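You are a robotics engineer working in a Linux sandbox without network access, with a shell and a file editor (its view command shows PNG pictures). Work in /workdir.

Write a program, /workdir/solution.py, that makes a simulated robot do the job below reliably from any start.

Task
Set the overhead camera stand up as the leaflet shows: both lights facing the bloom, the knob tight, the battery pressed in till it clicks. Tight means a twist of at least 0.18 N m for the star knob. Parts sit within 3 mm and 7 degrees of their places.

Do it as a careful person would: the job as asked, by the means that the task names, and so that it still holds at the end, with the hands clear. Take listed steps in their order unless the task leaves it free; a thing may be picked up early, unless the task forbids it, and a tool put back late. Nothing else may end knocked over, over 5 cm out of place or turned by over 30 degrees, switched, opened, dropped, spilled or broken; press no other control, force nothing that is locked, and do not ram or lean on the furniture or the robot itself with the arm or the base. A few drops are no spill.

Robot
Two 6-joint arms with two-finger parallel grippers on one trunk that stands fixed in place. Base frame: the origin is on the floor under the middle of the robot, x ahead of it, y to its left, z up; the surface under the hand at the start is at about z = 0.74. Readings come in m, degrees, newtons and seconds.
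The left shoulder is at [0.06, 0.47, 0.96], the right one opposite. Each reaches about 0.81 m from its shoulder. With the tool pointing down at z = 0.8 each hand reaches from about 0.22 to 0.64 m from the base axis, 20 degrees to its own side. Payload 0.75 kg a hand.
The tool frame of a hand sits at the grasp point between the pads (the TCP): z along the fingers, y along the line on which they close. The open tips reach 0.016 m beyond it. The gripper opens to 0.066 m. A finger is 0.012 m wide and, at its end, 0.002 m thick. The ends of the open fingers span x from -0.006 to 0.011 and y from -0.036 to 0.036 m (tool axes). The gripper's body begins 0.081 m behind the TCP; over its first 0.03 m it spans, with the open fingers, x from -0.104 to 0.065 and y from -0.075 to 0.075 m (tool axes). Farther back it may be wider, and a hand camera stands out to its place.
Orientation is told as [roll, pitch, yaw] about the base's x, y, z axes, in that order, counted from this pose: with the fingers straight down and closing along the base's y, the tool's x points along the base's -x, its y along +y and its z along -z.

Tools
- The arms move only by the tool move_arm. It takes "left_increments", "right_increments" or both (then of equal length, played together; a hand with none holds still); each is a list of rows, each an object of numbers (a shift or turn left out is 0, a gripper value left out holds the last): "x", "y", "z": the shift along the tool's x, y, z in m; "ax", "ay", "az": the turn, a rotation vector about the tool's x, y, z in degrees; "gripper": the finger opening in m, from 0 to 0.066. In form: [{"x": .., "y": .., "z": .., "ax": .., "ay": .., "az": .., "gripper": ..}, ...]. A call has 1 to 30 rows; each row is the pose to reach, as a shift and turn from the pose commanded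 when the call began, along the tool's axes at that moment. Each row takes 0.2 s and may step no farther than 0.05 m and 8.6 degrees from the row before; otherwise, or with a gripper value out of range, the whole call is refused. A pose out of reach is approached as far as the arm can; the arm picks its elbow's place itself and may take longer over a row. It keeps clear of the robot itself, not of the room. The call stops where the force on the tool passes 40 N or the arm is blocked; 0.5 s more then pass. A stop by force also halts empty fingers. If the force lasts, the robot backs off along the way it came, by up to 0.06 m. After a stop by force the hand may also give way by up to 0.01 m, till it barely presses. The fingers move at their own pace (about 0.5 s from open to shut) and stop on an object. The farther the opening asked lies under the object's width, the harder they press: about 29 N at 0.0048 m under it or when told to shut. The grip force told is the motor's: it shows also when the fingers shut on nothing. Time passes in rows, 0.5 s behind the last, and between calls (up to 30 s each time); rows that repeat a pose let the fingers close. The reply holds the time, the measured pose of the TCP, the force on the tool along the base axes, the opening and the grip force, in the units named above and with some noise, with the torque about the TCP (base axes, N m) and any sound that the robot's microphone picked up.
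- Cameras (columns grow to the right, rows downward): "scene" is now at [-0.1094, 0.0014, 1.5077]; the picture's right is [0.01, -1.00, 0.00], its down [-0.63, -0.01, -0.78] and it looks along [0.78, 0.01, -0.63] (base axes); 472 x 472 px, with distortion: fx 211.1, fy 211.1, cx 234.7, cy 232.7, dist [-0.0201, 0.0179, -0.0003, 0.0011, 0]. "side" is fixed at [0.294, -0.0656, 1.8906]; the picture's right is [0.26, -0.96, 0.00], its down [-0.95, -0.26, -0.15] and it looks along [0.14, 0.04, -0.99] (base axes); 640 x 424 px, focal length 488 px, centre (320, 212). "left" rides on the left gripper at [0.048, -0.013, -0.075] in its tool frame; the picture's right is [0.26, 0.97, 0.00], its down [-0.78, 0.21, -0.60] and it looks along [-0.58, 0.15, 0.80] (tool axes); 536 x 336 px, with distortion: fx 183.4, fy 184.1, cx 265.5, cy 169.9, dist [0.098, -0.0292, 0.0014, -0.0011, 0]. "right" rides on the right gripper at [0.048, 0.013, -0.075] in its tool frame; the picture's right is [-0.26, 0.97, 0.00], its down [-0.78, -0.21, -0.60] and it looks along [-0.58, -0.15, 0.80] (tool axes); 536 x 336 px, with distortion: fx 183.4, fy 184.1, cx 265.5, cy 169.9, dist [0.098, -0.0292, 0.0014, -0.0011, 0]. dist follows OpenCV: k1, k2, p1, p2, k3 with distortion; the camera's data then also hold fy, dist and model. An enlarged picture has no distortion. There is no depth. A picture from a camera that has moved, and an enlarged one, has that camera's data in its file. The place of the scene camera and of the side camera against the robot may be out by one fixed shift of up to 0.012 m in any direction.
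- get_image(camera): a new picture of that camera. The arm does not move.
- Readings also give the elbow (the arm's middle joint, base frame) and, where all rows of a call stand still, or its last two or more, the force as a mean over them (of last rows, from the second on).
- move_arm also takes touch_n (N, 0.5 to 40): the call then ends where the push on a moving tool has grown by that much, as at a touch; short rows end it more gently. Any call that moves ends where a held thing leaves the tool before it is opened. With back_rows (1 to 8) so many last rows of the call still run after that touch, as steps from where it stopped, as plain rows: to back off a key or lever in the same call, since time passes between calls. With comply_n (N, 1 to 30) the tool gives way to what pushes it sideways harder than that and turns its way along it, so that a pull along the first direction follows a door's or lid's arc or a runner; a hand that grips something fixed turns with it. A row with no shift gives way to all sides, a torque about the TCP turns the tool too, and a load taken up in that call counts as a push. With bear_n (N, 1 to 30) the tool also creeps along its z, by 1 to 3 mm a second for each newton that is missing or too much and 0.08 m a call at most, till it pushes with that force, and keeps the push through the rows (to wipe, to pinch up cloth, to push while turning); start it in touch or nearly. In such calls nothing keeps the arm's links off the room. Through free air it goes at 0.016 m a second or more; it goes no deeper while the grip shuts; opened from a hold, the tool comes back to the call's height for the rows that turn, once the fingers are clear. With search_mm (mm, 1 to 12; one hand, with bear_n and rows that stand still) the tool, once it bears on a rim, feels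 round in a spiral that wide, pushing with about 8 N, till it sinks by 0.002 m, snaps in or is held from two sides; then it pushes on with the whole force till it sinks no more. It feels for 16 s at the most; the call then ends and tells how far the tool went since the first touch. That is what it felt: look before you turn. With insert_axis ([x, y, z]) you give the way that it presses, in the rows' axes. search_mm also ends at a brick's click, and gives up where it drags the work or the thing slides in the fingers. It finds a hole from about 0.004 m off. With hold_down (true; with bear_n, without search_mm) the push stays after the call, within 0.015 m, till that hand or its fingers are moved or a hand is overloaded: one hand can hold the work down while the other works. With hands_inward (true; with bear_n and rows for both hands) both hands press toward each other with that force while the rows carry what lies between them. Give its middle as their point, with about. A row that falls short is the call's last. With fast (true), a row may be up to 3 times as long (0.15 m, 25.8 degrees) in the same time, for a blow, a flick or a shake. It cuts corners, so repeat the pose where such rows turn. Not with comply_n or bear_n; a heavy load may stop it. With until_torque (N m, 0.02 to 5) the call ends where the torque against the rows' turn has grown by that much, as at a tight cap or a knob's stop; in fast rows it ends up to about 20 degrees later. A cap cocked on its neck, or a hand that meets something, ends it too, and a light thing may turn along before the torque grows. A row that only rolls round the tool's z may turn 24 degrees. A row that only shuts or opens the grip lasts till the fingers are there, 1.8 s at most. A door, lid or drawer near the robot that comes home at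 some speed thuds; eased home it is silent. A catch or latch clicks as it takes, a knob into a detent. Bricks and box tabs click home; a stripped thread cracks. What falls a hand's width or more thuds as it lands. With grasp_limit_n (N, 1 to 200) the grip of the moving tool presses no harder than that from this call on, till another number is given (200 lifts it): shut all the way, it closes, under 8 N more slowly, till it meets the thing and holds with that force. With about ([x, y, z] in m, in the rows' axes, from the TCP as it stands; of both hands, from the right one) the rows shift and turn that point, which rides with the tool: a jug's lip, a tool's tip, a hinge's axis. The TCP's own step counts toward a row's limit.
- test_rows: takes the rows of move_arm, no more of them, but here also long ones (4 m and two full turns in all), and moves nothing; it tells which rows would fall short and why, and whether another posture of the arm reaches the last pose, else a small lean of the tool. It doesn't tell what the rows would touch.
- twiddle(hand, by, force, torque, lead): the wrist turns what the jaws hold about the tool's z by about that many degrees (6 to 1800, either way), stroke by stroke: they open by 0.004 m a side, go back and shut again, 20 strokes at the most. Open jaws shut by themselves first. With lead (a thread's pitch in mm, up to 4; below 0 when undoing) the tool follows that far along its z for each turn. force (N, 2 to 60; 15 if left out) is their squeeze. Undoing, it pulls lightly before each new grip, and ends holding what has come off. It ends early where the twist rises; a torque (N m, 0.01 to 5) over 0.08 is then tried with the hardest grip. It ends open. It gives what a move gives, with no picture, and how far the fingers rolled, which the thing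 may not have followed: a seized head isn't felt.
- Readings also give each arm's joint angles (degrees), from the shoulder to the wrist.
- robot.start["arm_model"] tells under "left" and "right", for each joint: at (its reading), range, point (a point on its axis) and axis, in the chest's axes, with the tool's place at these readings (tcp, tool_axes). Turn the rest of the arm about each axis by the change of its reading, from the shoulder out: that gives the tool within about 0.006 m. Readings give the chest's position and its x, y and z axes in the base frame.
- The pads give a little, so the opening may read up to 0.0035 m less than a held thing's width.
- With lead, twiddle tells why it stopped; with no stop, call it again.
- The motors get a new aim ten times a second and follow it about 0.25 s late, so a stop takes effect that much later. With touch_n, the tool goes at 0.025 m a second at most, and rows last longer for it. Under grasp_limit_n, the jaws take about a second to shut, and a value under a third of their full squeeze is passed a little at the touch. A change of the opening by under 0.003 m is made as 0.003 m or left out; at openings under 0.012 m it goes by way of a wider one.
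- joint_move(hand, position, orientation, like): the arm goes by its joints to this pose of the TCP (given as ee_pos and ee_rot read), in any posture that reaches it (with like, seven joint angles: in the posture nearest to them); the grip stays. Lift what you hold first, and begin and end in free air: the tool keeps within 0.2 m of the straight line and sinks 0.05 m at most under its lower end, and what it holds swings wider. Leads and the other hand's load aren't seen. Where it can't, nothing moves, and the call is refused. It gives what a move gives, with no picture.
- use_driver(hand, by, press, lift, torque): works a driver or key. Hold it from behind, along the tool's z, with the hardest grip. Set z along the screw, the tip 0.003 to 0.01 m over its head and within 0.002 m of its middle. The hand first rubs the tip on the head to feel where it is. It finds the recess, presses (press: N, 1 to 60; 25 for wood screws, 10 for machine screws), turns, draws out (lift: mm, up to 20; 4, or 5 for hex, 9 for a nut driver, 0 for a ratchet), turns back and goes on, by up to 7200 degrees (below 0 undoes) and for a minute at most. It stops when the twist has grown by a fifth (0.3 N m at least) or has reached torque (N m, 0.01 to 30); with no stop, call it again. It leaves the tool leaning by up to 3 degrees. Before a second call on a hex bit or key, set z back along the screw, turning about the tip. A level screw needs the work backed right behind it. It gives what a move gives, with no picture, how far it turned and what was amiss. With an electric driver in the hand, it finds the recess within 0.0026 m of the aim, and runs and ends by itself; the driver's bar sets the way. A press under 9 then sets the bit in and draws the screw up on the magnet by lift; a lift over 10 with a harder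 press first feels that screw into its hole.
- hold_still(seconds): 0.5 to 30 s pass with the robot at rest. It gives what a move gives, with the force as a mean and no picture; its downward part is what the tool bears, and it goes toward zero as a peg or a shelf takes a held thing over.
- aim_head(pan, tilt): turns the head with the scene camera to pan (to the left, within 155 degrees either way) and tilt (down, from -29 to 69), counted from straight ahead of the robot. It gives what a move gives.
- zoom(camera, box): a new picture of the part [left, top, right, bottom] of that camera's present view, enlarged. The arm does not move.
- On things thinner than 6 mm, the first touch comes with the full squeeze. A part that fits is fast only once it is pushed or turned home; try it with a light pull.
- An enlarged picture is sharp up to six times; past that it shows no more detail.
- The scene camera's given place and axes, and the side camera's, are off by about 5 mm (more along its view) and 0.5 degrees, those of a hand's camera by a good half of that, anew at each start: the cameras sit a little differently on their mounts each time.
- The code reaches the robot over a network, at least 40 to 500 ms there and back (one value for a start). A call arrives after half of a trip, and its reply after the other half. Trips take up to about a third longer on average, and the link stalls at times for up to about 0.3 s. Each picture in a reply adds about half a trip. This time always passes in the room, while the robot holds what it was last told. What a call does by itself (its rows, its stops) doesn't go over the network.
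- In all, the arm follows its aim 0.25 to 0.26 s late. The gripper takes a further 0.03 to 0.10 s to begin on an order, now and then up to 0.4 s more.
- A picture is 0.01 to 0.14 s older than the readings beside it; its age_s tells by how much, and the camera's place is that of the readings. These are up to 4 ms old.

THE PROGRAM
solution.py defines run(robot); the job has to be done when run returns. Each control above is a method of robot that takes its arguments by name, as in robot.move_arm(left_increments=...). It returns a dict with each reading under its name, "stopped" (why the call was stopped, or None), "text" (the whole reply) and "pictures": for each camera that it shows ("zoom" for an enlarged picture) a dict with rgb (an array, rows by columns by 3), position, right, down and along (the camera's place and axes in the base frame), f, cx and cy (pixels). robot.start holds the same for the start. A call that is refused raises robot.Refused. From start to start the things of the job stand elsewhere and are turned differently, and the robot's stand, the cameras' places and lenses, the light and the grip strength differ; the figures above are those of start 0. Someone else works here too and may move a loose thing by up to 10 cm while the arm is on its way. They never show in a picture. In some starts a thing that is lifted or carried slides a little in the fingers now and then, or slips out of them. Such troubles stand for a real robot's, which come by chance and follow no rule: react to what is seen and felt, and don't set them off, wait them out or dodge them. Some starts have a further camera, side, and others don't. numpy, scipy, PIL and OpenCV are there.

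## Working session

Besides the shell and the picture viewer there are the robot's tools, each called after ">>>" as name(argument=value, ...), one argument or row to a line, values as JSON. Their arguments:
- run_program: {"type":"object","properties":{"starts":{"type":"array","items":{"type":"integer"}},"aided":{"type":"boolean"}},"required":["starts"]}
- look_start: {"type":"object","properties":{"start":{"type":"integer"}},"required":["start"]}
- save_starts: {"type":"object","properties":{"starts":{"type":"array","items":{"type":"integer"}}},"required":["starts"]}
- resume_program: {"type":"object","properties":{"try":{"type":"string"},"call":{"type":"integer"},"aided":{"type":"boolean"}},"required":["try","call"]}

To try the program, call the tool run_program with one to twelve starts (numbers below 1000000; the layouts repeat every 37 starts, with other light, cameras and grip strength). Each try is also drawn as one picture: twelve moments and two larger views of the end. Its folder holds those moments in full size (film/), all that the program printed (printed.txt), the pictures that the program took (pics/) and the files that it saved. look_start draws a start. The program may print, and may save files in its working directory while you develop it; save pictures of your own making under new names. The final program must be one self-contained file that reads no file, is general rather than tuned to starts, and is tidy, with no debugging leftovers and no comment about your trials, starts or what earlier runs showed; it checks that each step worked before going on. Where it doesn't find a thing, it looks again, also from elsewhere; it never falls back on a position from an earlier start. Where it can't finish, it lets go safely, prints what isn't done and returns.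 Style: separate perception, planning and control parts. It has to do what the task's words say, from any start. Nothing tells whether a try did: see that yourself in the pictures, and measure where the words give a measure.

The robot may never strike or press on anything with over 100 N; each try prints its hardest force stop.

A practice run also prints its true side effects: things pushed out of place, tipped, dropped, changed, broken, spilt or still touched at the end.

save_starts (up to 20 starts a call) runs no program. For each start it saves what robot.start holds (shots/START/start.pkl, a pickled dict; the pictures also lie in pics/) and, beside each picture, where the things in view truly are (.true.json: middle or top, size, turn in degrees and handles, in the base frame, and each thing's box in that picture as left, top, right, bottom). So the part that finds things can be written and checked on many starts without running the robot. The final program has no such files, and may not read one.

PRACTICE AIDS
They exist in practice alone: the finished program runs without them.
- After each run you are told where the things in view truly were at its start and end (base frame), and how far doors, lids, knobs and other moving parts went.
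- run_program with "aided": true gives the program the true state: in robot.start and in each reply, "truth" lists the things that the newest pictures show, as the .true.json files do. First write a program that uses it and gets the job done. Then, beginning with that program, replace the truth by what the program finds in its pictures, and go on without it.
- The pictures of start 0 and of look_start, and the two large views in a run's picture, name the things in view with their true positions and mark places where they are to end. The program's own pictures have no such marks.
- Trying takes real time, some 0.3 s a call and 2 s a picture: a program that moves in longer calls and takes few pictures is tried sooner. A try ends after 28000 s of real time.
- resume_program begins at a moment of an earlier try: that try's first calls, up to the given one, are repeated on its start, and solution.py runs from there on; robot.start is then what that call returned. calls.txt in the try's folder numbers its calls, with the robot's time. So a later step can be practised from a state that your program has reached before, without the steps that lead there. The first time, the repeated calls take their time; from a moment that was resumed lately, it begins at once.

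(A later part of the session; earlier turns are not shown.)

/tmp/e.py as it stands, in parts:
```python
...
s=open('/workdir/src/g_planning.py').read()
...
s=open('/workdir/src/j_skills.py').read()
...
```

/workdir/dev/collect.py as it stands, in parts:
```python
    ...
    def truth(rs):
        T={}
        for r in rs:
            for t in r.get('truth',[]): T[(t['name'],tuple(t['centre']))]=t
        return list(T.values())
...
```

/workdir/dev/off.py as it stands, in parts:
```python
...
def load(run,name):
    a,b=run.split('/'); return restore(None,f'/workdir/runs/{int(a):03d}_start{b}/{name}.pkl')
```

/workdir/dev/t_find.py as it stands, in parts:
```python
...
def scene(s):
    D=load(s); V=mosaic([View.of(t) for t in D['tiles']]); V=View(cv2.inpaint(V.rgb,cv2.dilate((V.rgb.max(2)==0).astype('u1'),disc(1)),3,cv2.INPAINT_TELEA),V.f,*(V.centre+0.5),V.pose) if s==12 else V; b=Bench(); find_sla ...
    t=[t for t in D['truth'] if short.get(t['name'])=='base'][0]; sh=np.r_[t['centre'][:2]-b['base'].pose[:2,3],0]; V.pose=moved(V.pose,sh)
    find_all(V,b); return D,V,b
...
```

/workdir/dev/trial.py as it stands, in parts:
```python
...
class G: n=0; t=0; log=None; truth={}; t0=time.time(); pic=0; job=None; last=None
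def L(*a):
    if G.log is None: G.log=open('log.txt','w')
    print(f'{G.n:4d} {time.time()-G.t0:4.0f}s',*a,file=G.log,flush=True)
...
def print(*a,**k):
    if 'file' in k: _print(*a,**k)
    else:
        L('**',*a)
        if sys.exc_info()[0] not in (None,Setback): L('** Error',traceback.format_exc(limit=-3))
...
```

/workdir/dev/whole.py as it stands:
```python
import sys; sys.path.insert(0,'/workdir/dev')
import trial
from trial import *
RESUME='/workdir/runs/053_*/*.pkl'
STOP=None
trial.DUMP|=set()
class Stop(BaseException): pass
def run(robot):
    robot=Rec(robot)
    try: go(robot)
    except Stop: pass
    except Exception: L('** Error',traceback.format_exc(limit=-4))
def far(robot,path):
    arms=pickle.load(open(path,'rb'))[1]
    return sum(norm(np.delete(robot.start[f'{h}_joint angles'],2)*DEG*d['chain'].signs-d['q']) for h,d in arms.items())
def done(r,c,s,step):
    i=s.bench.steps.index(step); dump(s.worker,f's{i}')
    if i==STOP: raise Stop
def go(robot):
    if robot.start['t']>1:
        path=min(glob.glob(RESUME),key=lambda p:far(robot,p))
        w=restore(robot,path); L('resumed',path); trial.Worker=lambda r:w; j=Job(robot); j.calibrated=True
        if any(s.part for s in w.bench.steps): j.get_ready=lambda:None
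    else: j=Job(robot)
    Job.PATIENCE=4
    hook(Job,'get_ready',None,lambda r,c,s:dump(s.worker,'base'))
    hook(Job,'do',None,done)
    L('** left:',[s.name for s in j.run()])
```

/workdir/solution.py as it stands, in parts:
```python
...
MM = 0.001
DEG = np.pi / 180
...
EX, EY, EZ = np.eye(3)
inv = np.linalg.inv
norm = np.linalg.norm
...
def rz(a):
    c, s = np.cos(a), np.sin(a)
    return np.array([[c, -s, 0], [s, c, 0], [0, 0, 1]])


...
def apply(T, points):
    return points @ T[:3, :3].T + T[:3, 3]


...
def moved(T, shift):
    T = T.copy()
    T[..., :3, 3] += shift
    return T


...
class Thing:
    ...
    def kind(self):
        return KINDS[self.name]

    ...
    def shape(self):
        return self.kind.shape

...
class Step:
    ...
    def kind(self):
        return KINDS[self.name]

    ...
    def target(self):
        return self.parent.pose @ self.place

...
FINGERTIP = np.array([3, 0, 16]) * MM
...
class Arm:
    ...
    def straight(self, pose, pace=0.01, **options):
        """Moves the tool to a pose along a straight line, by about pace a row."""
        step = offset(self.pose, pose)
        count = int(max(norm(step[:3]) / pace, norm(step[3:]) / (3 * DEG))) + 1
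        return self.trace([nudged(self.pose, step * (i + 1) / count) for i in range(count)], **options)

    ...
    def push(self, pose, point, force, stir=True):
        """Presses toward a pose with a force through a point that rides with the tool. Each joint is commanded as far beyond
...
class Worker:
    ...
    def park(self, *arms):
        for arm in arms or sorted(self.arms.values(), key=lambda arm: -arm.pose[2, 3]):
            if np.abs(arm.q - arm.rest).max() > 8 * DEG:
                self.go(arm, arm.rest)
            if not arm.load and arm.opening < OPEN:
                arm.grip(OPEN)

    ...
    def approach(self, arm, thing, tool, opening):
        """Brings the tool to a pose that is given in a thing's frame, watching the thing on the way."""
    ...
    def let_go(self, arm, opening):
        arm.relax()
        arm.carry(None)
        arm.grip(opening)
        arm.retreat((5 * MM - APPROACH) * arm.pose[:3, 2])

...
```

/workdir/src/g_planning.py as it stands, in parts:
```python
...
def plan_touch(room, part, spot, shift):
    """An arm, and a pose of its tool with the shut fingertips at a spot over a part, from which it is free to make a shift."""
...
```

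View /workdir/runs/060_start336/film.png

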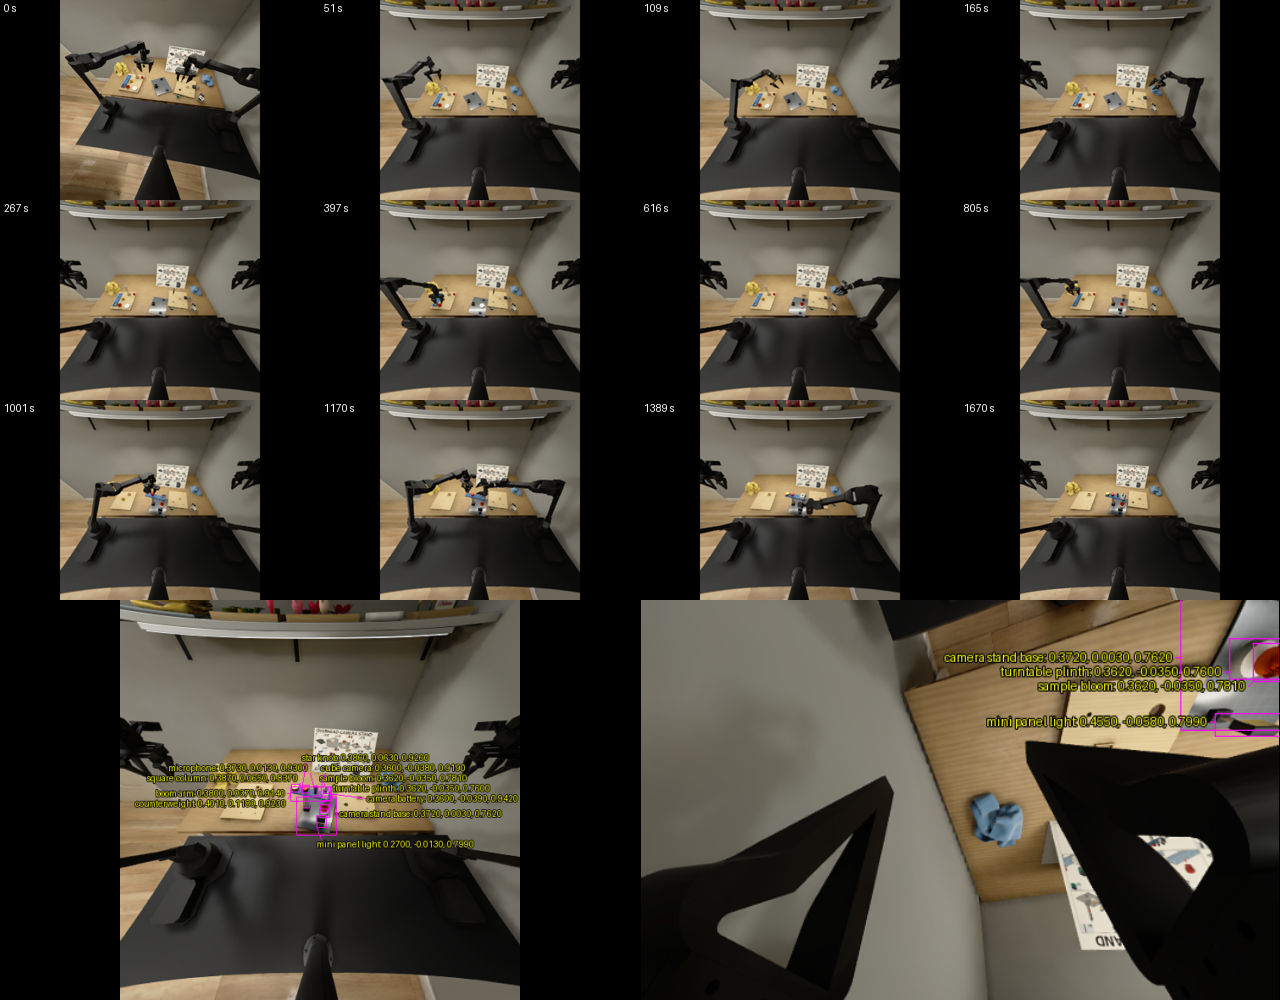

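View /tmp/a.png

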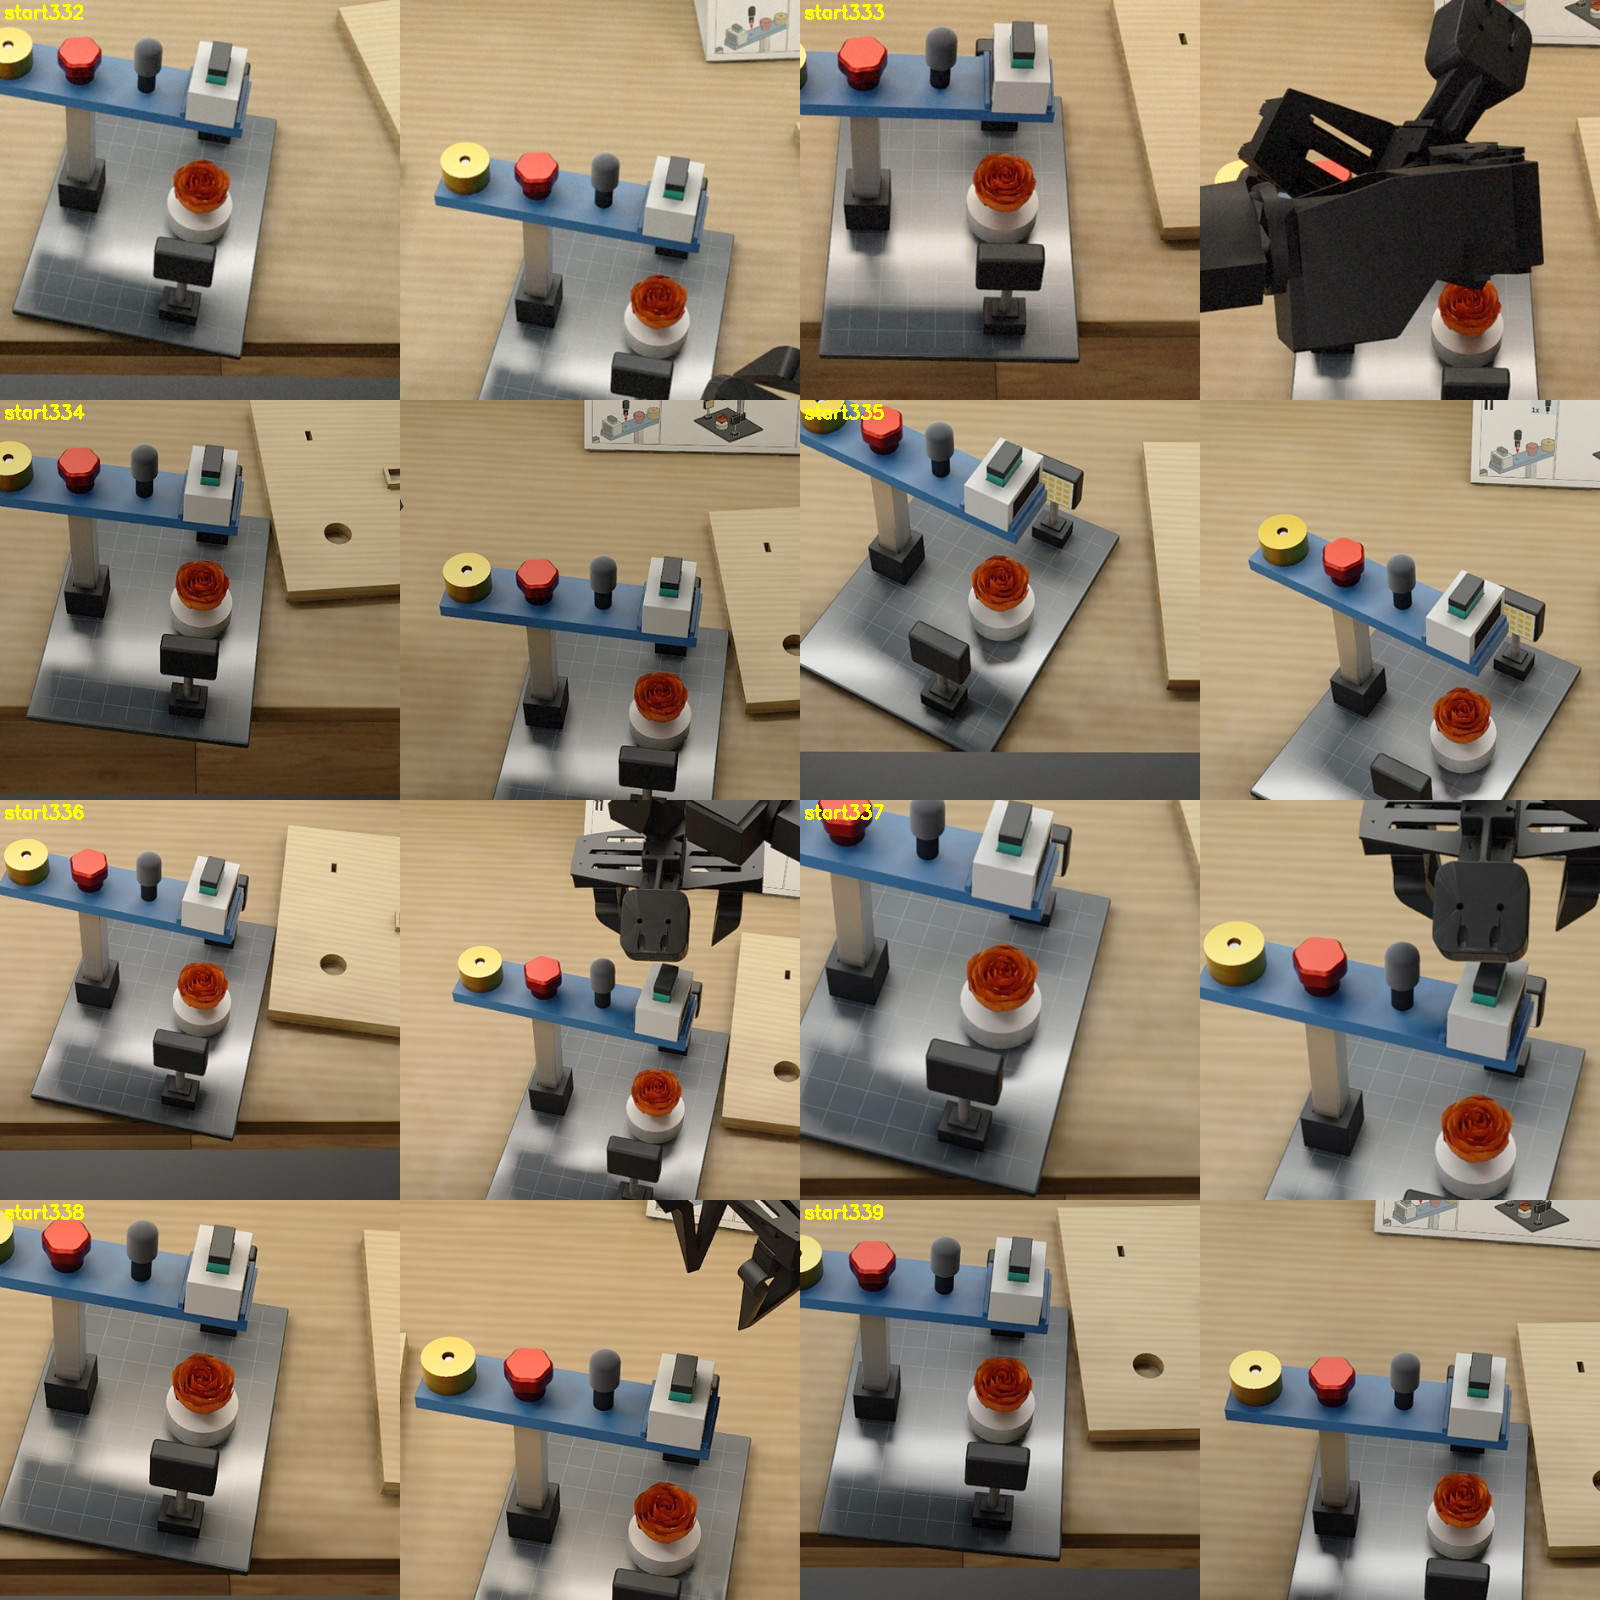

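```bash
cd /workdir && ls runs/058_start316 | head -30; sed -n 1,200p dev/trial.py | cut -c1-220
```

```text
base.pkl
calls.txt
film
film.png
log.txt
moves.txt
pics
printed.txt
s0.pkl
s1.pkl
s10.pkl
s2.pkl
s3.pkl
s4.pkl
s5.pkl
s6.pkl
s7.pkl
s8.pkl
s9.pkl
solution.py
v
"""dev wrapper: runs the src with logging hooks"""
import resource,glob,sys,time,pickle,traceback,os,functools as _ft
sys.path.insert(0,'/workdir/dev')
for _f in sorted(glob.glob('/workdir/src/[a-z]_*.py')): exec(compile(open(_f).read(),_f,'exec'))
from mont import mont,label
from kin import short
LONG=dict(base='base',plinth='plinth',bloom='bloom',light='light',col='column',boom='boom',knob='knob',cw='counterweight',cam='camera',bat='battery',mic='microphone',B1='parts board',B2='gear board')
np.set_printoptions(precision=1,suppress=True,linewidth=220)
K6=np.array([1e3]*3+[57.3]*3)
class G: n=0; t=0; log=None; truth={}; t0=time.time(); pic=0; job=None; last=None
def L(*a):
    if G.log is None: G.log=open('log.txt','w')
    print(f'{G.n:4d} {time.time()-G.t0:4.0f}s',*a,file=G.log,flush=True)
class Rec:
    def __init__(s,robot): s.r=robot; s.start=robot.start; s.Refused=robot.Refused; s.calls=open('moves.txt','w')
    def __getattr__(s,name):
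        f=getattr(s.r,name)
        def call(**k):
            try: r=f(**k)
            except s.Refused as e: L('REFUSED',name,str(e)[:200]); raise
            G.n+=1
            for t in r.get('truth',[]):
                n=LONG.get(short.get(t['name']))
                if n: G.truth[n]=[u for u in G.truth.get(n,[]) if n=='light' and u[1]==G.n]+[(t,G.n)]
            if 'left_ee_pos' in r:
                G.last=r; h=k.get('hand') or ('left' if 'left_increments' in k else 'right')
                extra=[l for l in r['text'].split('\n') if l and not l.startswith(('stops so far','t:','left_','right_','chest','head',"left joints","right joints"))]
                if extra: L('  !',' '.join(extra)[:230])
                print(G.n,r['t'],name,h,len(k.get(h+'_increments',[])),{a:b for a,b in k.items() if a not in('left_increments','right_increments','position','orientation','like','hand')},r[h+'_ee_pos'],r[h+'_force'],r[h+
            return r
        return call
def tr(thing):
    c=G.truth.get(thing.name)
    if not c or thing.pose is None: return ''
    t,n=min(c,key=lambda u:norm(thing.middle-u[0]['centre']))
    return f'[err {(thing.middle-t["centre"])*1e3} tilt {np.arccos(np.clip(thing.pose[2,2],-1,1))/DEG:.0f}/{t["tilt"]}{" old" if G.n-n>6 else ""}]'
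def draw(view,items,others=()):
    im=(255*(view.rgb/255.)**0.7).astype('u1')
    for k,(shape,pose) in enumerate(items):
        m=EdgeMatch(view,shape,pose,list(others)+items[:k]+items[k+1:],3)
        for u,v in m.pixels: cv2.circle(im,(int(round(u*16)),int(round(v*16))),11,((0,255,0),(255,0,255),(0,255,255))[k],-1,cv2.LINE_AA,4)
    return im
def save(tag,ims):
    os.makedirs('v',exist_ok=True); ims=[cv2.resize(i,(i.shape[1]*336//i.shape[0],336)) for i in ims]
    cv2.imwrite(f'v/{G.n:04d}_{tag}.jpg',label(np.hstack(ims),f'{G.n} {tag}')[...,::-1],[1,88])
def hook(owner,name,before=None,after=None):
    f=owner[name] if isinstance(owner,dict) else getattr(owner,name)
    @_ft.wraps(f)
    def g(*a,**k):
        c=before(*a,**k) if before else None; t=time.time(); r=f(*a,**k); G.dt=time.time()-t
        if after: after(r,c,*a,**k)
        return r
    if isinstance(owner,dict): owner[name]=g
    else: setattr(owner,name,g)
def _fe(r,c,views,guesses,others=(),*a,**k): G.fits=(views,r,others)
hook(globals(),'fit_edges',None,_fe)
hook(Evidence,'merit',None,lambda r,c,s,fit:G.__dict__.get('ms',[]).append((r,G.fits)))
DUMP=set()
def _r0(s,views,guesses,widths,focus=None):
    G.ms=[]
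    if list(guesses)[0].name in DUMP:
        os.makedirs('d',exist_ok=True); vs=[copy.copy(v) for v in views]
        for v in vs: v.__dict__.pop('palette',None); v.smooth=None
        pickle.dump((vs,guesses,widths,focus,s.bench,{n:G.truth.get(n) for n in [t.name for t in guesses]},sys._getframe(2).f_code.co_name),open(f'd/{G.n:04d}.pkl','wb'))
def _refit(r,c,s,views,guesses,*a,**k):
    m,G.fits=G.ms[0]; b=max(G.ms,key=lambda e:e[0]); n=len(G.ms)
    if b[0]>m+0.15: m,G.fits=b
    if list(guesses)[0].shape.ragged: m,G.fits=G.ms[-1]; n-=1
    G.ms=[]; r=f'{m:.2f}'+('' if r else ' FAIL')+(' REGAIN' if n>1 else '')
    _,fits,others=G.fits; th=list(guesses)
    L('   refit',sys._getframe(2).f_code.co_name,r,*[f'| {t.name} s{f.support:.2f} n{f.count} d{offset(frame(g.pose[:3,:3],apply(g.pose,t.shape.middle)),frame(f.pose[:3,:3],apply(f.pose,t.shape.middle)))*K6}' for t,f,g i
    save(th[0].name.replace(' ',''),[draw(v,[(f.shape,f.pose) for f in fits],others) for v in [v for v in views if v.size[0]!=v.size[1] or len(views)<4][:3]])
hook(Eyes,'refit',_r0,_refit)
def _fp(r,c,views,thing,bench,near=None,*a,**k):
    if near is None: G.searched=getattr(G,'searched',[])+[f'{thing.name[:4]}{r[1]:.1f}']; return
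    if r[0] is None: L('   find',thing.name,'NONE'); save('none',[v.rgb for v in views]); return
    T=Thing(thing.name,r[0].pose); L('   find',thing.name,f'{r[1]:.2f} s{r[0].support:.2f} moved {(T.middle-near)*1e3} {G.dt:.1f}s',tr(T)); save('find_'+thing.name,[draw(v,[(T.shape,T.pose)]) for v in views[:3]])
hook(globals(),'find_part',None,_fp)
def _fps(r,c,view,bench,parts):
    L('survey',f'front {bench.front:.3f} wall {bench.wall:.2f}',f'base {bench["base"].pose[:2,3]*1e3} {heading(bench["base"].pose)/DEG:.0f}',[p.name for p in parts if p.pose is None],*getattr(G,'searched',[]),f'{G.dt:.0f
    im=(255*(view.rgb/255.)**0.7).astype('u1')
    for t in bench.things():
        for u,v in EdgeMatch(view,t.shape,t.pose,(),3).pixels: cv2.circle(im,(int(u),int(v)),1,(0,255,0),-1)
    os.makedirs('v',exist_ok=True); cv2.imwrite(f'v/{G.n:04d}_survey.jpg',im[...,::-1])
hook(globals(),'find_parts',None,_fps)
def _ss(r,c,s,cal,camera,slab):
    v,f,o=G.fits; f=f[0]; e=cal._error(cal.values,*cal.sightings[-1]) if len(cal.sightings)>c else None; cal._hand_out(); G.cal=cal
    G.cl=getattr(G,'cl',[])+[f'{camera[0]}{slab.name[0]}{f.support*10:.0f}'+('-' if e is None else f'/{(e**2).mean():.1f}')]
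    if e is None or (e**2).mean()>6: save('cal',[draw(v[0],[(f.shape,f.pose)],o)])
hook(Eyes,'sight_slab',lambda s,cal,*a:len(cal.sightings),_ss)
def _cal(r,c,s):
    cal=G.cal; L('calibrated',r,' '.join(G.cl),'| final',' '.join(f'{(cal._error(cal.values,*x)**2).mean():.1f}' for x in cal.sightings)); G.cl=[]; cal._hand_out()
    for h in HANDS: L('   ',h,cal.values[cal.FIELDS[h]]/np.r_[[DEG]*6,[MM]*3,[DEG]*3,[MM]*3,[DEG]*2])
    L('    scene',cal.scene_error*K6,*[tr(t) for t in s.bench.slabs.values()])
hook(Worker,'calibrate',None,_cal)
def _plan(r,c,s,*a):
    if r is None: L(' plan',s.part.name,'NONE',len(s.openings),f'{G.dt:.1f}s'); return
    g=r.grip.tool; tl=lambda P:f'{np.arccos(min(1,-(P@g)[2,2]))/DEG:.0f}'
    L(' plan',s.part.name,'held' if s.holder else '',r.arm.hand,f'cost {r.cost:.1f} last {r.last} w{r.grip.width*1e3:.0f} tip {apply(g,FINGERTIP)*1e3} tilts {tl(r.start)}>{tl(r.end)} open {r.opening*1e3:.0f},{r.end_openi
hook(Transfer,'plan',None,_plan)
hook(Room,'route',None,lambda r,c,s,arm,goal:G.dt>1.5 and L('   route',r is not None and len(r),f'{G.dt:.1f}s'))
hook(Room,'lookout',None,lambda r,c,*a,**k:(G.dt>1.5 or r is None) and L('   lookout',r is not None,f'{G.dt:.1f}s'))
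hook(Worker,'take_hold',None,lambda r,c,s,arm,th,g,o:L('  hold',th.name,f'gap {arm.gap*1e3:.1f}/{g.width*1e3:.0f}',offset(th.pose@g.tool,arm.pose)*K6))
hook(Worker,'drag_base',lambda s,arm,g,goal:L(' drag',arm.hand,f'w{g.width*1e3:.0f} tilt {np.arccos(-g.tool[2,2])/DEG:.0f}',offset(s.bench['base'].pose,goal)*K6),None)
def _mj(r,c,s,step,p,*a,**k):
    arm=next((a for a in s.arms.values() if a.load is p),None); T=p.kind.like(step.target,p.pose); f=np.array(p.kind.foot,float)
    L('  joint',p.name,(apply(p.pose,f)-apply(T,f))@step.target[:3,:3]*1e3,offset(T,p.pose)[3:]/DEG,f'entry {p.kind.entry*1e3:.0f} gap {arm.gap*1e3 if arm else 0:.1f}',tr(p))
hook(Eyes,'measure_joint',None,_mj)
_print=print
def print(*a,**k):
    if 'file' in k: _print(*a,**k)
    else:
        L('**',*a)
        if sys.exc_info()[0] not in (None,Setback): L('** Error',traceback.format_exc(limit=-3))
hook(globals(),'plan_slide',None,lambda r,c,room,fixed,*a:L(' slide',len(r),r[-1][:2,3]*1e3,f'{heading(r[-1])/DEG:.0f} awk {awkwardness(r[[0,-1]],room)} {G.dt:.0f}s'))
hook(Job,'do',lambda s,step:L('== step',step.name),None)
def _fr(r,c,s,thing,views): L('   rock',thing.name,offset(c,thing.pose)*K6,f'{G.dt:.1f}s')
hook(Eyes,'follow_rocking',lambda s,thing,views:thing.pose,_fr)
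def _fs(r,c,views,pose,covers):
    a=angle(r[:3,2],pose[:3,2])/DEG
    if a>1: L('   stalk turned',f'{a:.0f}')
hook(globals(),'find_stalk',None,_fs)
hook(Job,'blockers',None,lambda r,c,s,part,*a:(r[0] or not r[1]) and L('** blockers of',part.name,[b.name for b in r[0]]))
hook(Worker,'inspect',None,lambda r,c,s,step:L('** inspect',step.name,r))
def dump(w,name):
    r=w.eyes.robot; w.eyes.robot=None
    for a in w.arms.values(): a.robot=None
    pickle.dump((G.n,{h:{k:v for k,v in a.__dict__.items() if k!='partner'} for h,a in w.arms.items()},w.bench,w.eyes.lenses,w.eyes.scene_error),open(name+'.pkl','wb')); w.eyes.robot=r
    for a in w.arms.values(): a.robot=r
    L('== saved',name)
def restore(robot,path):
    G.n,arms,bench,lenses,err=pickle.load(open(path,'rb')); w=Worker.__new__(Worker); w.arms={}
    for h,d in arms.items(): a=w.arms[h]=Arm.__new__(Arm); a.clicked=False; a.__dict__.update(d); a.robot=robot; a.chain.__dict__.setdefault('stops',np.array([[-174,-103,3,-174,-104,-174],[174,69,177,174,125,174]])*DEG)
    w.arms['left'].partner,w.arms['right'].partner=w.arms['right'],w.arms['left']
    w.bench=bench; w.room=Room(bench,w.arms); w.eyes=Eyes.__new__(Eyes); w.eyes.__dict__.update(robot=robot,arms=w.arms,bench=bench,lenses=lenses,scene_error=err)
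    return w
hook(Arm,'thread',lambda *a:G.n,lambda r,c,s,p,m:L('   thread',G.n-c,f'miss {r*1e3:.1f} z {(apply(s.pose,p)-m)[2]*1e3:.1f}'))
hook(globals(),'plan_shove',None,lambda r,c,room,part:L('** shove',part.name,r[0].hand,f'tilt {np.arccos(-r[1][2,2])/DEG:.0f}',apply(inv(part.pose)@r[1],FINGERTIP)*1e3,r[2]*1e3,f'{G.dt:.1f}s'))
VERB=False
def _v(tag):
    def f(r,c,s,*a,**k):
        if VERB and s.load and getattr(G,'step',None):
            st=G.step; L('      ',tag,'foot',st.miss(s.load.pose)*1e3,'tcp',s.pose[:3,3]*1e3,'rot',offset(st.kind.like(st.target,s.load.pose),s.load.pose)[3:]/DEG,'q',(s.q/DEG*10).round(1))
    return f
hook(Arm,'_move',None,_v('move'))
hook(Job,'do',lambda s,step:setattr(G,'step',step),None)
hook(globals(),'plan_touch',None,lambda r,c,room,part,*a:L('** touch',part.name,r[0].hand,f'tilt {np.arccos(-r[1][2,2])/DEG:.0f}',f'{G.dt:.1f}s'))
def no_push_home():
    f=Worker.push_home
    Worker.push_home=staticmethod(lambda arm,step,*a:None if step.kind.clicks else f(arm,step,*a))
```

```bash
cd /workdir && cat > dev/lean.py <<'E'
exec(open('/workdir/dev/whole.py').read())
def done(r,c,s,step):
    i=s.bench.steps.index(step)
    if i<4: return
    s.worker.park(); s.eyes.robot.get_image(camera='scene')
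    b=G.truth['base'][0][0]
    if i==4: L('** keys',b)
    yaw=[v for k,v in b.items() if 'turn' in k or 'yaw' in k][0]
    out=[]
    for n in ('column','boom','knob','camera'):
        if n in G.truth:
            t,m=G.truth[n][0]; d=rz(-yaw*DEG)@(np.array(t['centre'])-b['centre'])*1e3
            if norm(d)<220 and d[2]>60: out.append(f'{n} {d} tilt {t["tilt"]}'+('' if m==G.n else ' old'))
    L('** lean after',step.name,*out)
E
cp dev/lean.py solution.py; python3 - <<'E'
import json,glob
f=sorted(glob.glob('/workdir/shots/*/pics/*scene.true.json'))[0]; d=json.load(open(f)); print(d[0] if isinstance(d,list) else str(d)[:600])
E
```

```text
{'time_s': 0.0, 'things': [{'name': 'camera stand base', 'centre': [0.498, 0.038, 0.762], 'size': [0.25, 0.19, 0.045], 'yaw': 106.0, 'tilt': 0, 'foot_top_z': [0.74, 0.785], 'box': [196, 257, 261, 303]}, {'name': 'turntable plinth', 'centre': [0.392, 0.296, 0.768], 'size': [0.056, 0.056, 0.02], 'yaw': -98.0, 'tilt': 0, 'foot_top_z': [0.758, 0.778], 'box': [154, 287, 170, 302]}, {'name': 'sample bloom', 'centre': [0.403, 0.381, 0.769], 'size': [0.046, 0.046, 0.048], 'yaw': -98.0, 'tilt': 0, 'foot_top_z': [0.745, 0.793], 'box': [135, 284, 148, 295]}, {'name': 'mini panel light', 'centre': [0.574,
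```

>>> run_program(
  starts=[325,334,336],
  aided=true,
)

```text
start 325: the program ran to its end; ended at 1617 s after 851 calls; force stops 0; side effects: none; picture: runs/061_start325/film.png
truly, at the start (base frame, m): camera stand base middle [0.464, -0.067, 0.762], turned 18.0 degrees; turntable plinth middle [0.305, 0.165, 0.768], turned -90.0 degrees; sample bloom middle [0.305, 0.25, 0.769], turned -90.0 degrees; mini panel light middle [0.475, -0.34, 0.791], turned -90.0 degrees; mini panel light middle [0.508, -0.624, 0.763], turned 142.0 degrees; square column middle [0.485, 0.2, 0.845], turned -90.0 degrees; boom arm middle [0.403, 0.32, 0.772], turned -90.0 degrees; counterweight middle [0.358, 0.389, 0.75], turned -152.0 degrees; cube camera middle [0.34, -0.345, 0.767], turned -90.0 degrees; microphone middle [0.411, -0.556, 0.751], turned -46.0 degrees; star knob middle [0.541, 0.164, 0.771], turned -174.0 degrees; camera battery middle [0.308, -0.566, 0.747], turned 1.0 degrees; camera gear board middle [0.405, -0.4, 0.753], turned -90.0 degrees; stand parts board middle [0.405, 0.24, 0.764], turned -90.0 degrees; camera stand leaflet middle [0.761, -0.328, 0.873], turned -99.0 degrees; blue linen napkin middle [0.577, -0.66, 0.76], its own corners [[0.561, -0.663, 0.741], [0.506, -0.72, 0.741], [0.592, -0.692, 0.786], [0.693, -0.637, 0.741]], 16% lying open
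truly, at the end (base frame, m): camera stand base middle [0.346, -0.022, 0.762], turned -2.0 degrees; turntable plinth middle [0.345, -0.062, 0.76], turned -147.0 degrees; sample bloom middle [0.344, -0.062, 0.781], turned 12.0 degrees; mini panel light middle [0.44, -0.066, 0.799], turned 178.0 degrees; mini panel light middle [0.25, -0.059, 0.799], turned -2.0 degrees; square column middle [0.349, 0.041, 0.837], turned -2.0 degrees; boom arm middle [0.348, 0.012, 0.914], turned -3.0 degrees; counterweight middle [0.352, 0.096, 0.923], turned -115.0 degrees; cube camera middle [0.344, -0.065, 0.919], turned -3.0 degrees; microphone middle [0.346, -0.013, 0.93], turned 73.0 degrees; star knob middle [0.349, 0.04, 0.926], turned -112.0 degrees; camera battery middle [0.344, -0.065, 0.942], turned 178.0 degrees

start 334: the program ran to its end; ended at 1701 s after 945 calls; force stops 0; side effects: none; picture: runs/061_start334/film.png
truly, at the start (base frame, m): camera stand base middle [0.565, 0.109, 0.762], turned -138.0 degrees; turntable plinth middle [0.401, 0.351, 0.768], turned -84.0 degrees; sample bloom middle [0.392, 0.436, 0.769], turned -84.0 degrees; mini panel light middle [0.372, -0.155, 0.755], turned -176.0 degrees; mini panel light middle [0.499, -0.403, 0.748], turned 50.0 degrees; square column middle [0.576, 0.404, 0.845], turned -84.0 degrees; boom arm middle [0.436, 0.584, 0.768], turned 159.0 degrees; counterweight middle [0.535, 0.339, 0.768], turned -89.0 degrees; cube camera middle [0.481, -0.146, 0.767], turned -85.0 degrees; microphone middle [0.393, -0.386, 0.75], turned -74.0 degrees; star knob middle [0.499, 0.403, 0.771], turned -121.0 degrees; camera battery middle [0.355, -0.421, 0.747], turned 7.0 degrees; camera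 gear board middle [0.549, -0.197, 0.753], turned -86.0 degrees; stand parts board middle [0.493, 0.436, 0.764], turned -84.0 degrees
truly, at the end (base frame, m): camera stand base middle [0.393, 0.011, 0.762], turned -8.0 degrees; turntable plinth middle [0.387, -0.028, 0.76], turned 157.0 degrees; sample bloom middle [0.387, -0.028, 0.781], turned -38.0 degrees; mini panel light middle [0.294, -0.015, 0.799], turned -8.0 degrees; mini panel light middle [0.482, -0.041, 0.799], turned 173.0 degrees; square column middle [0.402, 0.075, 0.837], turned -8.0 degrees; boom arm middle [0.398, 0.046, 0.914], turned -9.0 degrees; counterweight middle [0.41, 0.129, 0.923], turned -115.0 degrees; cube camera middle [0.387, -0.031, 0.919], turned -8.0 degrees; microphone middle [0.394, 0.021, 0.93], turned 73.0 degrees; star knob middle [0.402, 0.073, 0.926], turned -57.0 degrees; camera battery middle [0.387, -0.032, 0.942], turned 171.0 degrees

start 336: the program ran to its end; ended at 1809 s after 853 calls; force stops 0; side effects: none; picture: runs/061_start336/film.png
truly, at the start (base frame, m): camera stand base middle [0.459, 0.068, 0.762], turned 28.0 degrees; turntable plinth middle [0.353, 0.366, 0.768], turned -94.0 degrees; sample bloom middle [0.358, 0.45, 0.769], turned -94.0 degrees; mini panel light middle [0.552, -0.181, 0.791], turned -100.0 degrees; mini panel light middle [0.478, -0.355, 0.766], turned 85.0 degrees; square column middle [0.535, 0.389, 0.845], turned -94.0 degrees; boom arm middle [0.46, 0.514, 0.772], turned -94.0 degrees; counterweight middle [0.457, 0.446, 0.768], turned -35.0 degrees; cube camera middle [0.317, -0.383, 0.763], turned 38.0 degrees; microphone middle [0.388, -0.413, 0.75], turned -52.0 degrees; star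 knob middle [0.538, 0.324, 0.771], turned 169.0 degrees; camera battery middle [0.325, -0.144, 0.754], turned 127.0 degrees; camera gear board middle [0.472, -0.227, 0.753], turned -100.0 degrees; stand parts board middle [0.457, 0.434, 0.764], turned -94.0 degrees
truly, at the end (base frame, m): camera stand base middle [0.372, 0.002, 0.762], turned -14.0 degrees; turntable plinth middle [0.362, -0.036, 0.76], turned -11.0 degrees; sample bloom middle [0.362, -0.037, 0.781], turned -48.0 degrees; mini panel light middle [0.455, -0.06, 0.799], turned 166.0 degrees; mini panel light middle [0.27, -0.015, 0.799], turned -15.0 degrees; square column middle [0.387, 0.064, 0.837], turned -104.0 degrees; boom arm middle [0.38, 0.036, 0.914], turned -15.0 degrees; counterweight middle [0.401, 0.117, 0.923], turned -66.0 degrees; cube camera middle [0.359, -0.039, 0.919], turned 165.0 degrees; microphone middle [0.373, 0.012, 0.93], turned 83.0 degrees; star knob middle [0.387, 0.062, 0.926], turned -126.0 degrees; camera battery middle [0.359, -0.04, 0.942], turned -16.0 degrees
```

```bash
cd /workdir && cp dev/final_v2.py solution.py && md5sum solution.py && grep -h "lean after" runs/061_*/log.txt | cut -c1-220
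```

```text
224ac310d65fe5d9907f08e434bc62b2  solution.py
 441  401s ** lean after column column [ 0.8 64.1 75. ] tilt 0
 504  455s ** lean after boom column [ 0.8 63.1 75. ] tilt 1 boom [  0.8  34.  150. ] tilt 5
 633  579s ** lean after knob column [ 0.8 64.1 75. ] tilt 0 boom [ -0.3  37.  152. ] tilt 0 knob [  0.8  64.1 163. ] tilt 0
 683  620s ** lean after counterweight column [ 0.7 65.1 75. ] tilt 1 boom [  0.7  38.  152. ] tilt 1 knob [  0.7  66.1 163. ] tilt 1
 730  662s ** lean after camera column [ 0.7 65.1 75. ] tilt 0 boom [  0.7  37.  152. ] tilt 0 knob [  0.7  65.1 163. ] tilt 0 camera [  0.4 -41.  159. ] tilt 0
 782  726s ** lean after battery column [ 0.8 63.1 75. ] tilt 1 boom [  0.8  34.  152. ] tilt 1 knob [  0.8  62.1 164. ] tilt 1 camera [ -0.5 -43.  157. ] tilt 1
 831  778s ** lean after microphone column [ 0.8 63.1 75. ] tilt 1 boom [  0.8  34.  152. ] tilt 1 knob [  0.8  62.1 164. ] tilt 1 camera [ -0.5 -43.  157. ] tilt 1
 560  500s ** lean after column column [-0.1 65.6 75. ] tilt 0
 615  550s ** lean after boom column [ 0.1 63.6 75. ] tilt 1 boom [  0.2  34.4 150. ] tilt 5
 727  657s ** lean after knob column [ 0.  64.6 75. ] tilt 1 boom [ -0.1  36.3 152. ] tilt 1 knob [  0.1  63.6 164. ] tilt 1
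 773  694s ** lean after counterweight column [-0.1 65.6 75. ] tilt 0 boom [  0.5  39.5 152. ] tilt 0 knob [  0.7  66.7 163. ] tilt 0
 821  740s ** lean after camera column [-0.1 65.6 75. ] tilt 0 boom [ -0.3  38.3 152. ] tilt 0 knob [ -0.1  65.6 163. ] tilt 0 camera [ -1.4 -40.6 159. ] tilt 0
 874  805s ** lean after battery column [ 0.  64.6 75. ] tilt 1 boom [  0.1  35.4 152. ] tilt 1 knob [  0.3  62.6 164. ] tilt 1 camera [ -0.1 -42.4 157. ] tilt 1
 924  855s ** lean after microphone column [ 0.  64.6 75. ] tilt 1 boom [  0.1  35.4 152. ] tilt 1 knob [  0.3  62.6 164. ] tilt 1 camera [ -0.1 -42.4 157. ] tilt 1
 397  387s ** lean after column column [ 0.3 65.  75. ] tilt 0
 456  445s ** lean after boom column [-0.4 63.8 75. ] tilt 1 boom [ -0.2  34.  150. ] tilt 5
 615  599s ** lean after knob column [ 0.3 65.  75. ] tilt 0 boom [ -1.2  37.8 152. ] tilt 0 knob [  0.3  65.  163. ] tilt 0
 660  638s ** lean after counterweight column [ 0. 66. 75.] tilt 1 boom [ -0.7  40.  152. ] tilt 1 knob [ -0.2  66.9 164. ] tilt 1
 707  690s ** lean after camera column [ 0.3 65.  75. ] tilt 0 boom [ -1.2  37.8 152. ] tilt 0 knob [  0.3  65.  163. ] tilt 0 camera [ -2.2 -40.7 159. ] tilt 0
 778  794s ** lean after battery column [-0.4 63.8 75. ] tilt 1 boom [ -0.5  34.9 152. ] tilt 1 knob [  0.   61.8 164. ] tilt 1 camera [ -2.7 -42.9 157. ] tilt 1
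 824  848s ** lean after microphone column [-0.4 63.8 75. ] tilt 1 boom [ -0.5  34.9 152. ] tilt 1 knob [  0.   61.8 164. ] tilt 1 camera [ -2.7 -42.9 157. ] tilt 1
```

```bash
cd /workdir && grep -n -A26 "^def plan_touch" src/g_planning.py && cat > dev/lean.py <<'E'
exec(open('/workdir/dev/whole.py').read())
def lean(s,tag):
    s.eyes.robot.get_image(camera='scene')
    b=G.truth['base'][0][0]; out=[]
    for n in ('column','boom','knob','counterweight','camera'):
        if n in G.truth:
            t,m=G.truth[n][0]; d=rz(-b['yaw']*DEG)@(np.array(t['centre'])-b['centre'])*1e3
            if norm(d)<220 and d[2]>60: out.append(f'{n[:4]} {d} t{t["tilt"]}'+('' if m==G.n else ' old'))
    L('** lean',tag,*out)
def done(r,c,s,step):
    if step is not s.bench.steps[-1]: return
    w=s.worker; w.park(); lean(s,'end')
    st=next(x for x in s.bench.steps if x.name=='counterweight')
    down,top=-st.target[:3,2],st.kind.shape.high[2]*EZ+10*MM*EY
    for force in (3,7):
        arm,tool=plan_touch(w.room,st.part,apply(st.target,top+10*MM*EZ),12*MM*down)
        w.approach(arm,st.parent,inv(st.parent.pose)@tool,0)
        home=moved(arm.pose,apply(st.target,top)-apply(arm.pose,FINGERTIP))
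        arm.straight(home,pace=2*MM,learn=False)
        arm.push(moved(home,3*MM*down),FINGERTIP,force*down,stir=False)
        lean(s,f'pressing {force}')
        w.let_go(arm,0); w.park(); lean(s,f'after {force}')
E
cp dev/lean.py solution.py
```

```text
299:def plan_touch(room, part, spot, shift):
300-    """An arm, and a pose of its tool with the shut fingertips at a spot over a part, from which it is free to make a shift."""
301-    tools = frames(LOOK_TURNS, spot - LOOK_TURNS @ FINGERTIP)
302-    obstacles, choices = room.fixtures() + room.bench.bodies([part]), []
303-    for arm in room.arms.values():
304-        angles = np.stack([arm.chain.solve_all(poses) for poses in (backed(tools, APPROACH), tools, moved(tools, shift))], 1)
305-        costs = arm.chain.strain(angles[:, 1]) + 3 * (1 + tools[:, 2, 2])
306-        choices += [(costs[i], arm, tools[i], angles[i]) for i in np.flatnonzero(np.ptp(angles, axis=1).max(1) < 40 * DEG)]
307-    for _, arm, tool, angles in sorted(choices, key=lambda choice: choice[0]):
308-        if all(clearance(arm.chain.bodies(q, 0), obstacles) > 4 * MM for q in angles):
309-            return arm, tool
310-    raise Setback(f'neither hand can get at the {part.name}')
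311-
312-
313-def plan_shove(room, part):
314-    """For a part that is too hemmed in to be gripped: an arm, the tool's pose just over it, and a shift into the open."""
315-    bench, skin = room.bench, apply(part.pose, part.shape.skin)
316-    if np.ptp(skin[:, 2]) > 0.035 or any(part.kind.gap(part.pose, place)[0] < 6 * MM for place in bench.holders(part.name)):
317-        raise Setback(f'there is no way to grip the {part.name}')
318-    taken = cKDTree(bench.clutter([part]))
319-
320-    def merit(shift):
321-        gaps = [np.minimum(taken.query((skin + share * shift)[:, :2])[0], 0.03).mean() for share in (0.5, 1)]
322-        reach = min(norm((part.middle + shift - arm.chain.shoulder)[:2]) for arm in room.arms.values())
323-        return sum(gaps) - 0.1 * abs(reach - 0.42) + min(bench.inside(part.middle + shift) - 0.05, 0)
324-
325-    shift = max((0.028 * rz(turn)[:, 0] for turn in np.arange(24) * np.pi / 12), key=merit)
```

>>> run_program(
  starts=[325,330],
  aided=true,
)

```text
start 325: the program ran to its end; ended at 1644 s after 852 calls; force stops 0; side effects: none; picture: runs/062_start325/film.png
truly, at the start (base frame, m): camera stand base middle [0.464, -0.067, 0.762], turned 18.0 degrees; turntable plinth middle [0.305, 0.165, 0.768], turned -90.0 degrees; sample bloom middle [0.305, 0.25, 0.769], turned -90.0 degrees; mini panel light middle [0.475, -0.34, 0.791], turned -90.0 degrees; mini panel light middle [0.508, -0.624, 0.763], turned 142.0 degrees; square column middle [0.485, 0.2, 0.845], turned -90.0 degrees; boom arm middle [0.403, 0.32, 0.772], turned -90.0 degrees; counterweight middle [0.358, 0.389, 0.75], turned -152.0 degrees; cube camera middle [0.34, -0.345, 0.767], turned -90.0 degrees; microphone middle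 [0.411, -0.556, 0.751], turned -46.0 degrees; star knob middle [0.541, 0.164, 0.771], turned -174.0 degrees; camera battery middle [0.308, -0.566, 0.747], turned 1.0 degrees; camera gear board middle [0.405, -0.4, 0.753], turned -90.0 degrees; stand parts board middle [0.405, 0.24, 0.764], turned -90.0 degrees; camera stand leaflet middle [0.761, -0.328, 0.873], turned -99.0 degrees; blue linen napkin middle [0.577, -0.66, 0.76], its own corners [[0.561, -0.663, 0.741], [0.506, -0.72, 0.741], [0.592, -0.692, 0.786], [0.693, -0.637, 0.741]], 16% lying open
truly, at the end (base frame, m): camera stand base middle [0.346, -0.022, 0.762], turned -3.0 degrees; turntable plinth middle [0.344, -0.061, 0.76], turned -149.0 degrees; sample bloom middle [0.344, -0.061, 0.781], turned 13.0 degrees; mini panel light middle [0.439, -0.067, 0.799], turned 177.0 degrees; mini panel light middle [0.25, -0.057, 0.799], turned -2.0 degrees; square column middle [0.349, 0.042, 0.837], turned -3.0 degrees; boom arm middle [0.347, 0.015, 0.914], turned -4.0 degrees; counterweight middle [0.353, 0.098, 0.922], turned -115.0 degrees; cube camera middle [0.343, -0.063, 0.92], turned -4.0 degrees; microphone middle [0.345, -0.01, 0.931], turned 72.0 degrees; star knob middle [0.349, 0.042, 0.925], turned -114.0 degrees; camera battery middle [0.343, -0.063, 0.943], turned 177.0 degrees

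start 330: the program ran to its end; ended at 1750 s after 919 calls; force stops 0; side effects: none; picture: runs/062_start330/film.png
truly, at the start (base frame, m): camera stand base middle [0.508, -0.004, 0.762], turned -18.0 degrees; turntable plinth middle [0.356, 0.218, 0.768], turned -82.0 degrees; sample bloom middle [0.345, 0.302, 0.769], turned -82.0 degrees; mini panel light middle [0.555, -0.248, 0.791], turned -87.0 degrees; mini panel light middle [0.292, -0.251, 0.748], turned -82.0 degrees; square column middle [0.53, 0.277, 0.845], turned -82.0 degrees; boom arm middle [0.432, 0.385, 0.772], turned -82.0 degrees; counterweight middle [0.418, 0.444, 0.75], turned -4.0 degrees; cube camera middle [0.331, -0.507, 0.763], turned -85.0 degrees; microphone middle [0.506, -0.476, 0.75], turned 95.0 degrees; star knob middle [0.462, 0.213, 0.771], turned -132.0 degrees; camera battery middle [0.585, -0.456, 0.754], turned -169.0 degrees; camera gear board middle [0.489, -0.311, 0.753], turned -87.0 degrees; camera stand leaflet middle [0.777, -0.315, 0.873], turned -90.0 degrees; stand parts board middle [0.446, 0.306, 0.764], turned -82.0 degrees
truly, at the end (base frame, m): camera stand base middle [0.367, -0.012, 0.762], turned -9.0 degrees; turntable plinth middle [0.36, -0.051, 0.76], turned -159.0 degrees; sample bloom middle [0.36, -0.051, 0.781], turned 11.0 degrees; mini panel light middle [0.454, -0.067, 0.799], turned 171.0 degrees; mini panel light middle [0.267, -0.036, 0.799], turned -9.0 degrees; square column middle [0.377, 0.052, 0.837], turned -10.0 degrees; boom arm middle [0.372, 0.025, 0.914], turned -10.0 degrees; counterweight middle [0.387, 0.106, 0.922], turned 40.0 degrees; cube camera middle [0.36, -0.052, 0.92], turned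 -9.0 degrees; microphone middle [0.369, 0.0, 0.931], turned 78.0 degrees; star knob middle [0.377, 0.052, 0.925], turned -58.0 degrees; camera battery middle [0.36, -0.052, 0.943], turned 173.0 degrees
```

```bash
cd /workdir && cp dev/final_v2.py solution.py && grep -h "\*\* lean\|Setback\|touch" runs/062_*/log.txt | cut -c1-260
```

```text
 801  722s ** lean end colu [-0.4 64.1 75. ] t1 boom [ -0.8  35.  152. ] t1 knob [ -0.2  62.1 164. ] t1 coun [ -0.2 119.2 161. ] t1 came [ -0.7 -43.1 157. ] t1
 801  722s ** touch counterweight left tilt 5 0.0s
 809  729s ** lean pressing 3 colu [ 0.6 65.1 75. ] t0 boom [  1.   38.1 152. ] t0 knob [  1.6  65.2 163. ] t0 coun [  2.7 121.3 160. ] t0 came [  0.1 -40.  159. ] t0
 815  735s ** lean after 3 colu [-0.4 65.1 75. ] t0 boom [ -0.9  37.  152. ] t0 knob [ -0.4  65.1 163. ] t0 coun [  1.7 120.3 160. ] t0 came [ -2.9 -40.2 159. ] t0
 815  736s ** touch counterweight left tilt 5 0.0s
 823  742s ** lean pressing 7 colu [ 0.5 66.1 75. ] t1 boom [  1.   39.1 152. ] t1 knob [  1.5  66.2 163. ] t1 coun [  3.6 122.4 159. ] t1 came [ -1.  -39.1 160. ] t1
 829  748s ** lean after 7 colu [-0.4 64.1 75. ] t0 boom [ -0.9  37.  152. ] t0 knob [ -0.4  64.1 163. ] t0 coun [  0.7 120.2 160. ] t0 came [ -0.9 -41.1 158. ] t0
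 876  797s ** lean end colu [ 0.  63.8 75. ] t1 boom [  0.5  35.5 152. ] t1 knob [  0.2  62.8 164. ] t1 coun [  0.5 118.5 161. ] t1 came [  0.6 -42.4 157. ] t1
 876  797s ** touch counterweight left tilt 5 0.0s
 884  803s ** lean pressing 3 colu [ 0.7 65.9 75. ] t0 boom [  1.   38.6 152. ] t0 knob [  0.7  65.9 163. ] t0 coun [  2.  121.8 160. ] t0 came [  1.2 -39.3 159. ] t0
 890  808s ** lean after 3 colu [-0.1 64.8 75. ] t0 boom [  0.1  37.5 152. ] t0 knob [ -0.1  64.8 163. ] t0 coun [  1.1 120.7 160. ] t0 came [ -0.8 -39.6 159. ] t0
 890  808s ** touch counterweight left tilt 5 0.0s
 898  814s ** lean pressing 7 colu [ 0.7 65.9 75. ] t1 boom [  0.7  40.6 152. ] t1 knob [  1.4  68.1 163. ] t1 coun [  2.8 123.  159. ] t1 came [  0.8 -37.3 160. ] t1
 904  819s ** lean after 7 colu [-0.1 64.8 75. ] t0 boom [ -0.8  37.3 152. ] t0 knob [ -0.1  64.8 163. ] t0 coun [  1.3 119.7 160. ] t0 came [ -0.7 -40.6 158. ] t0
```

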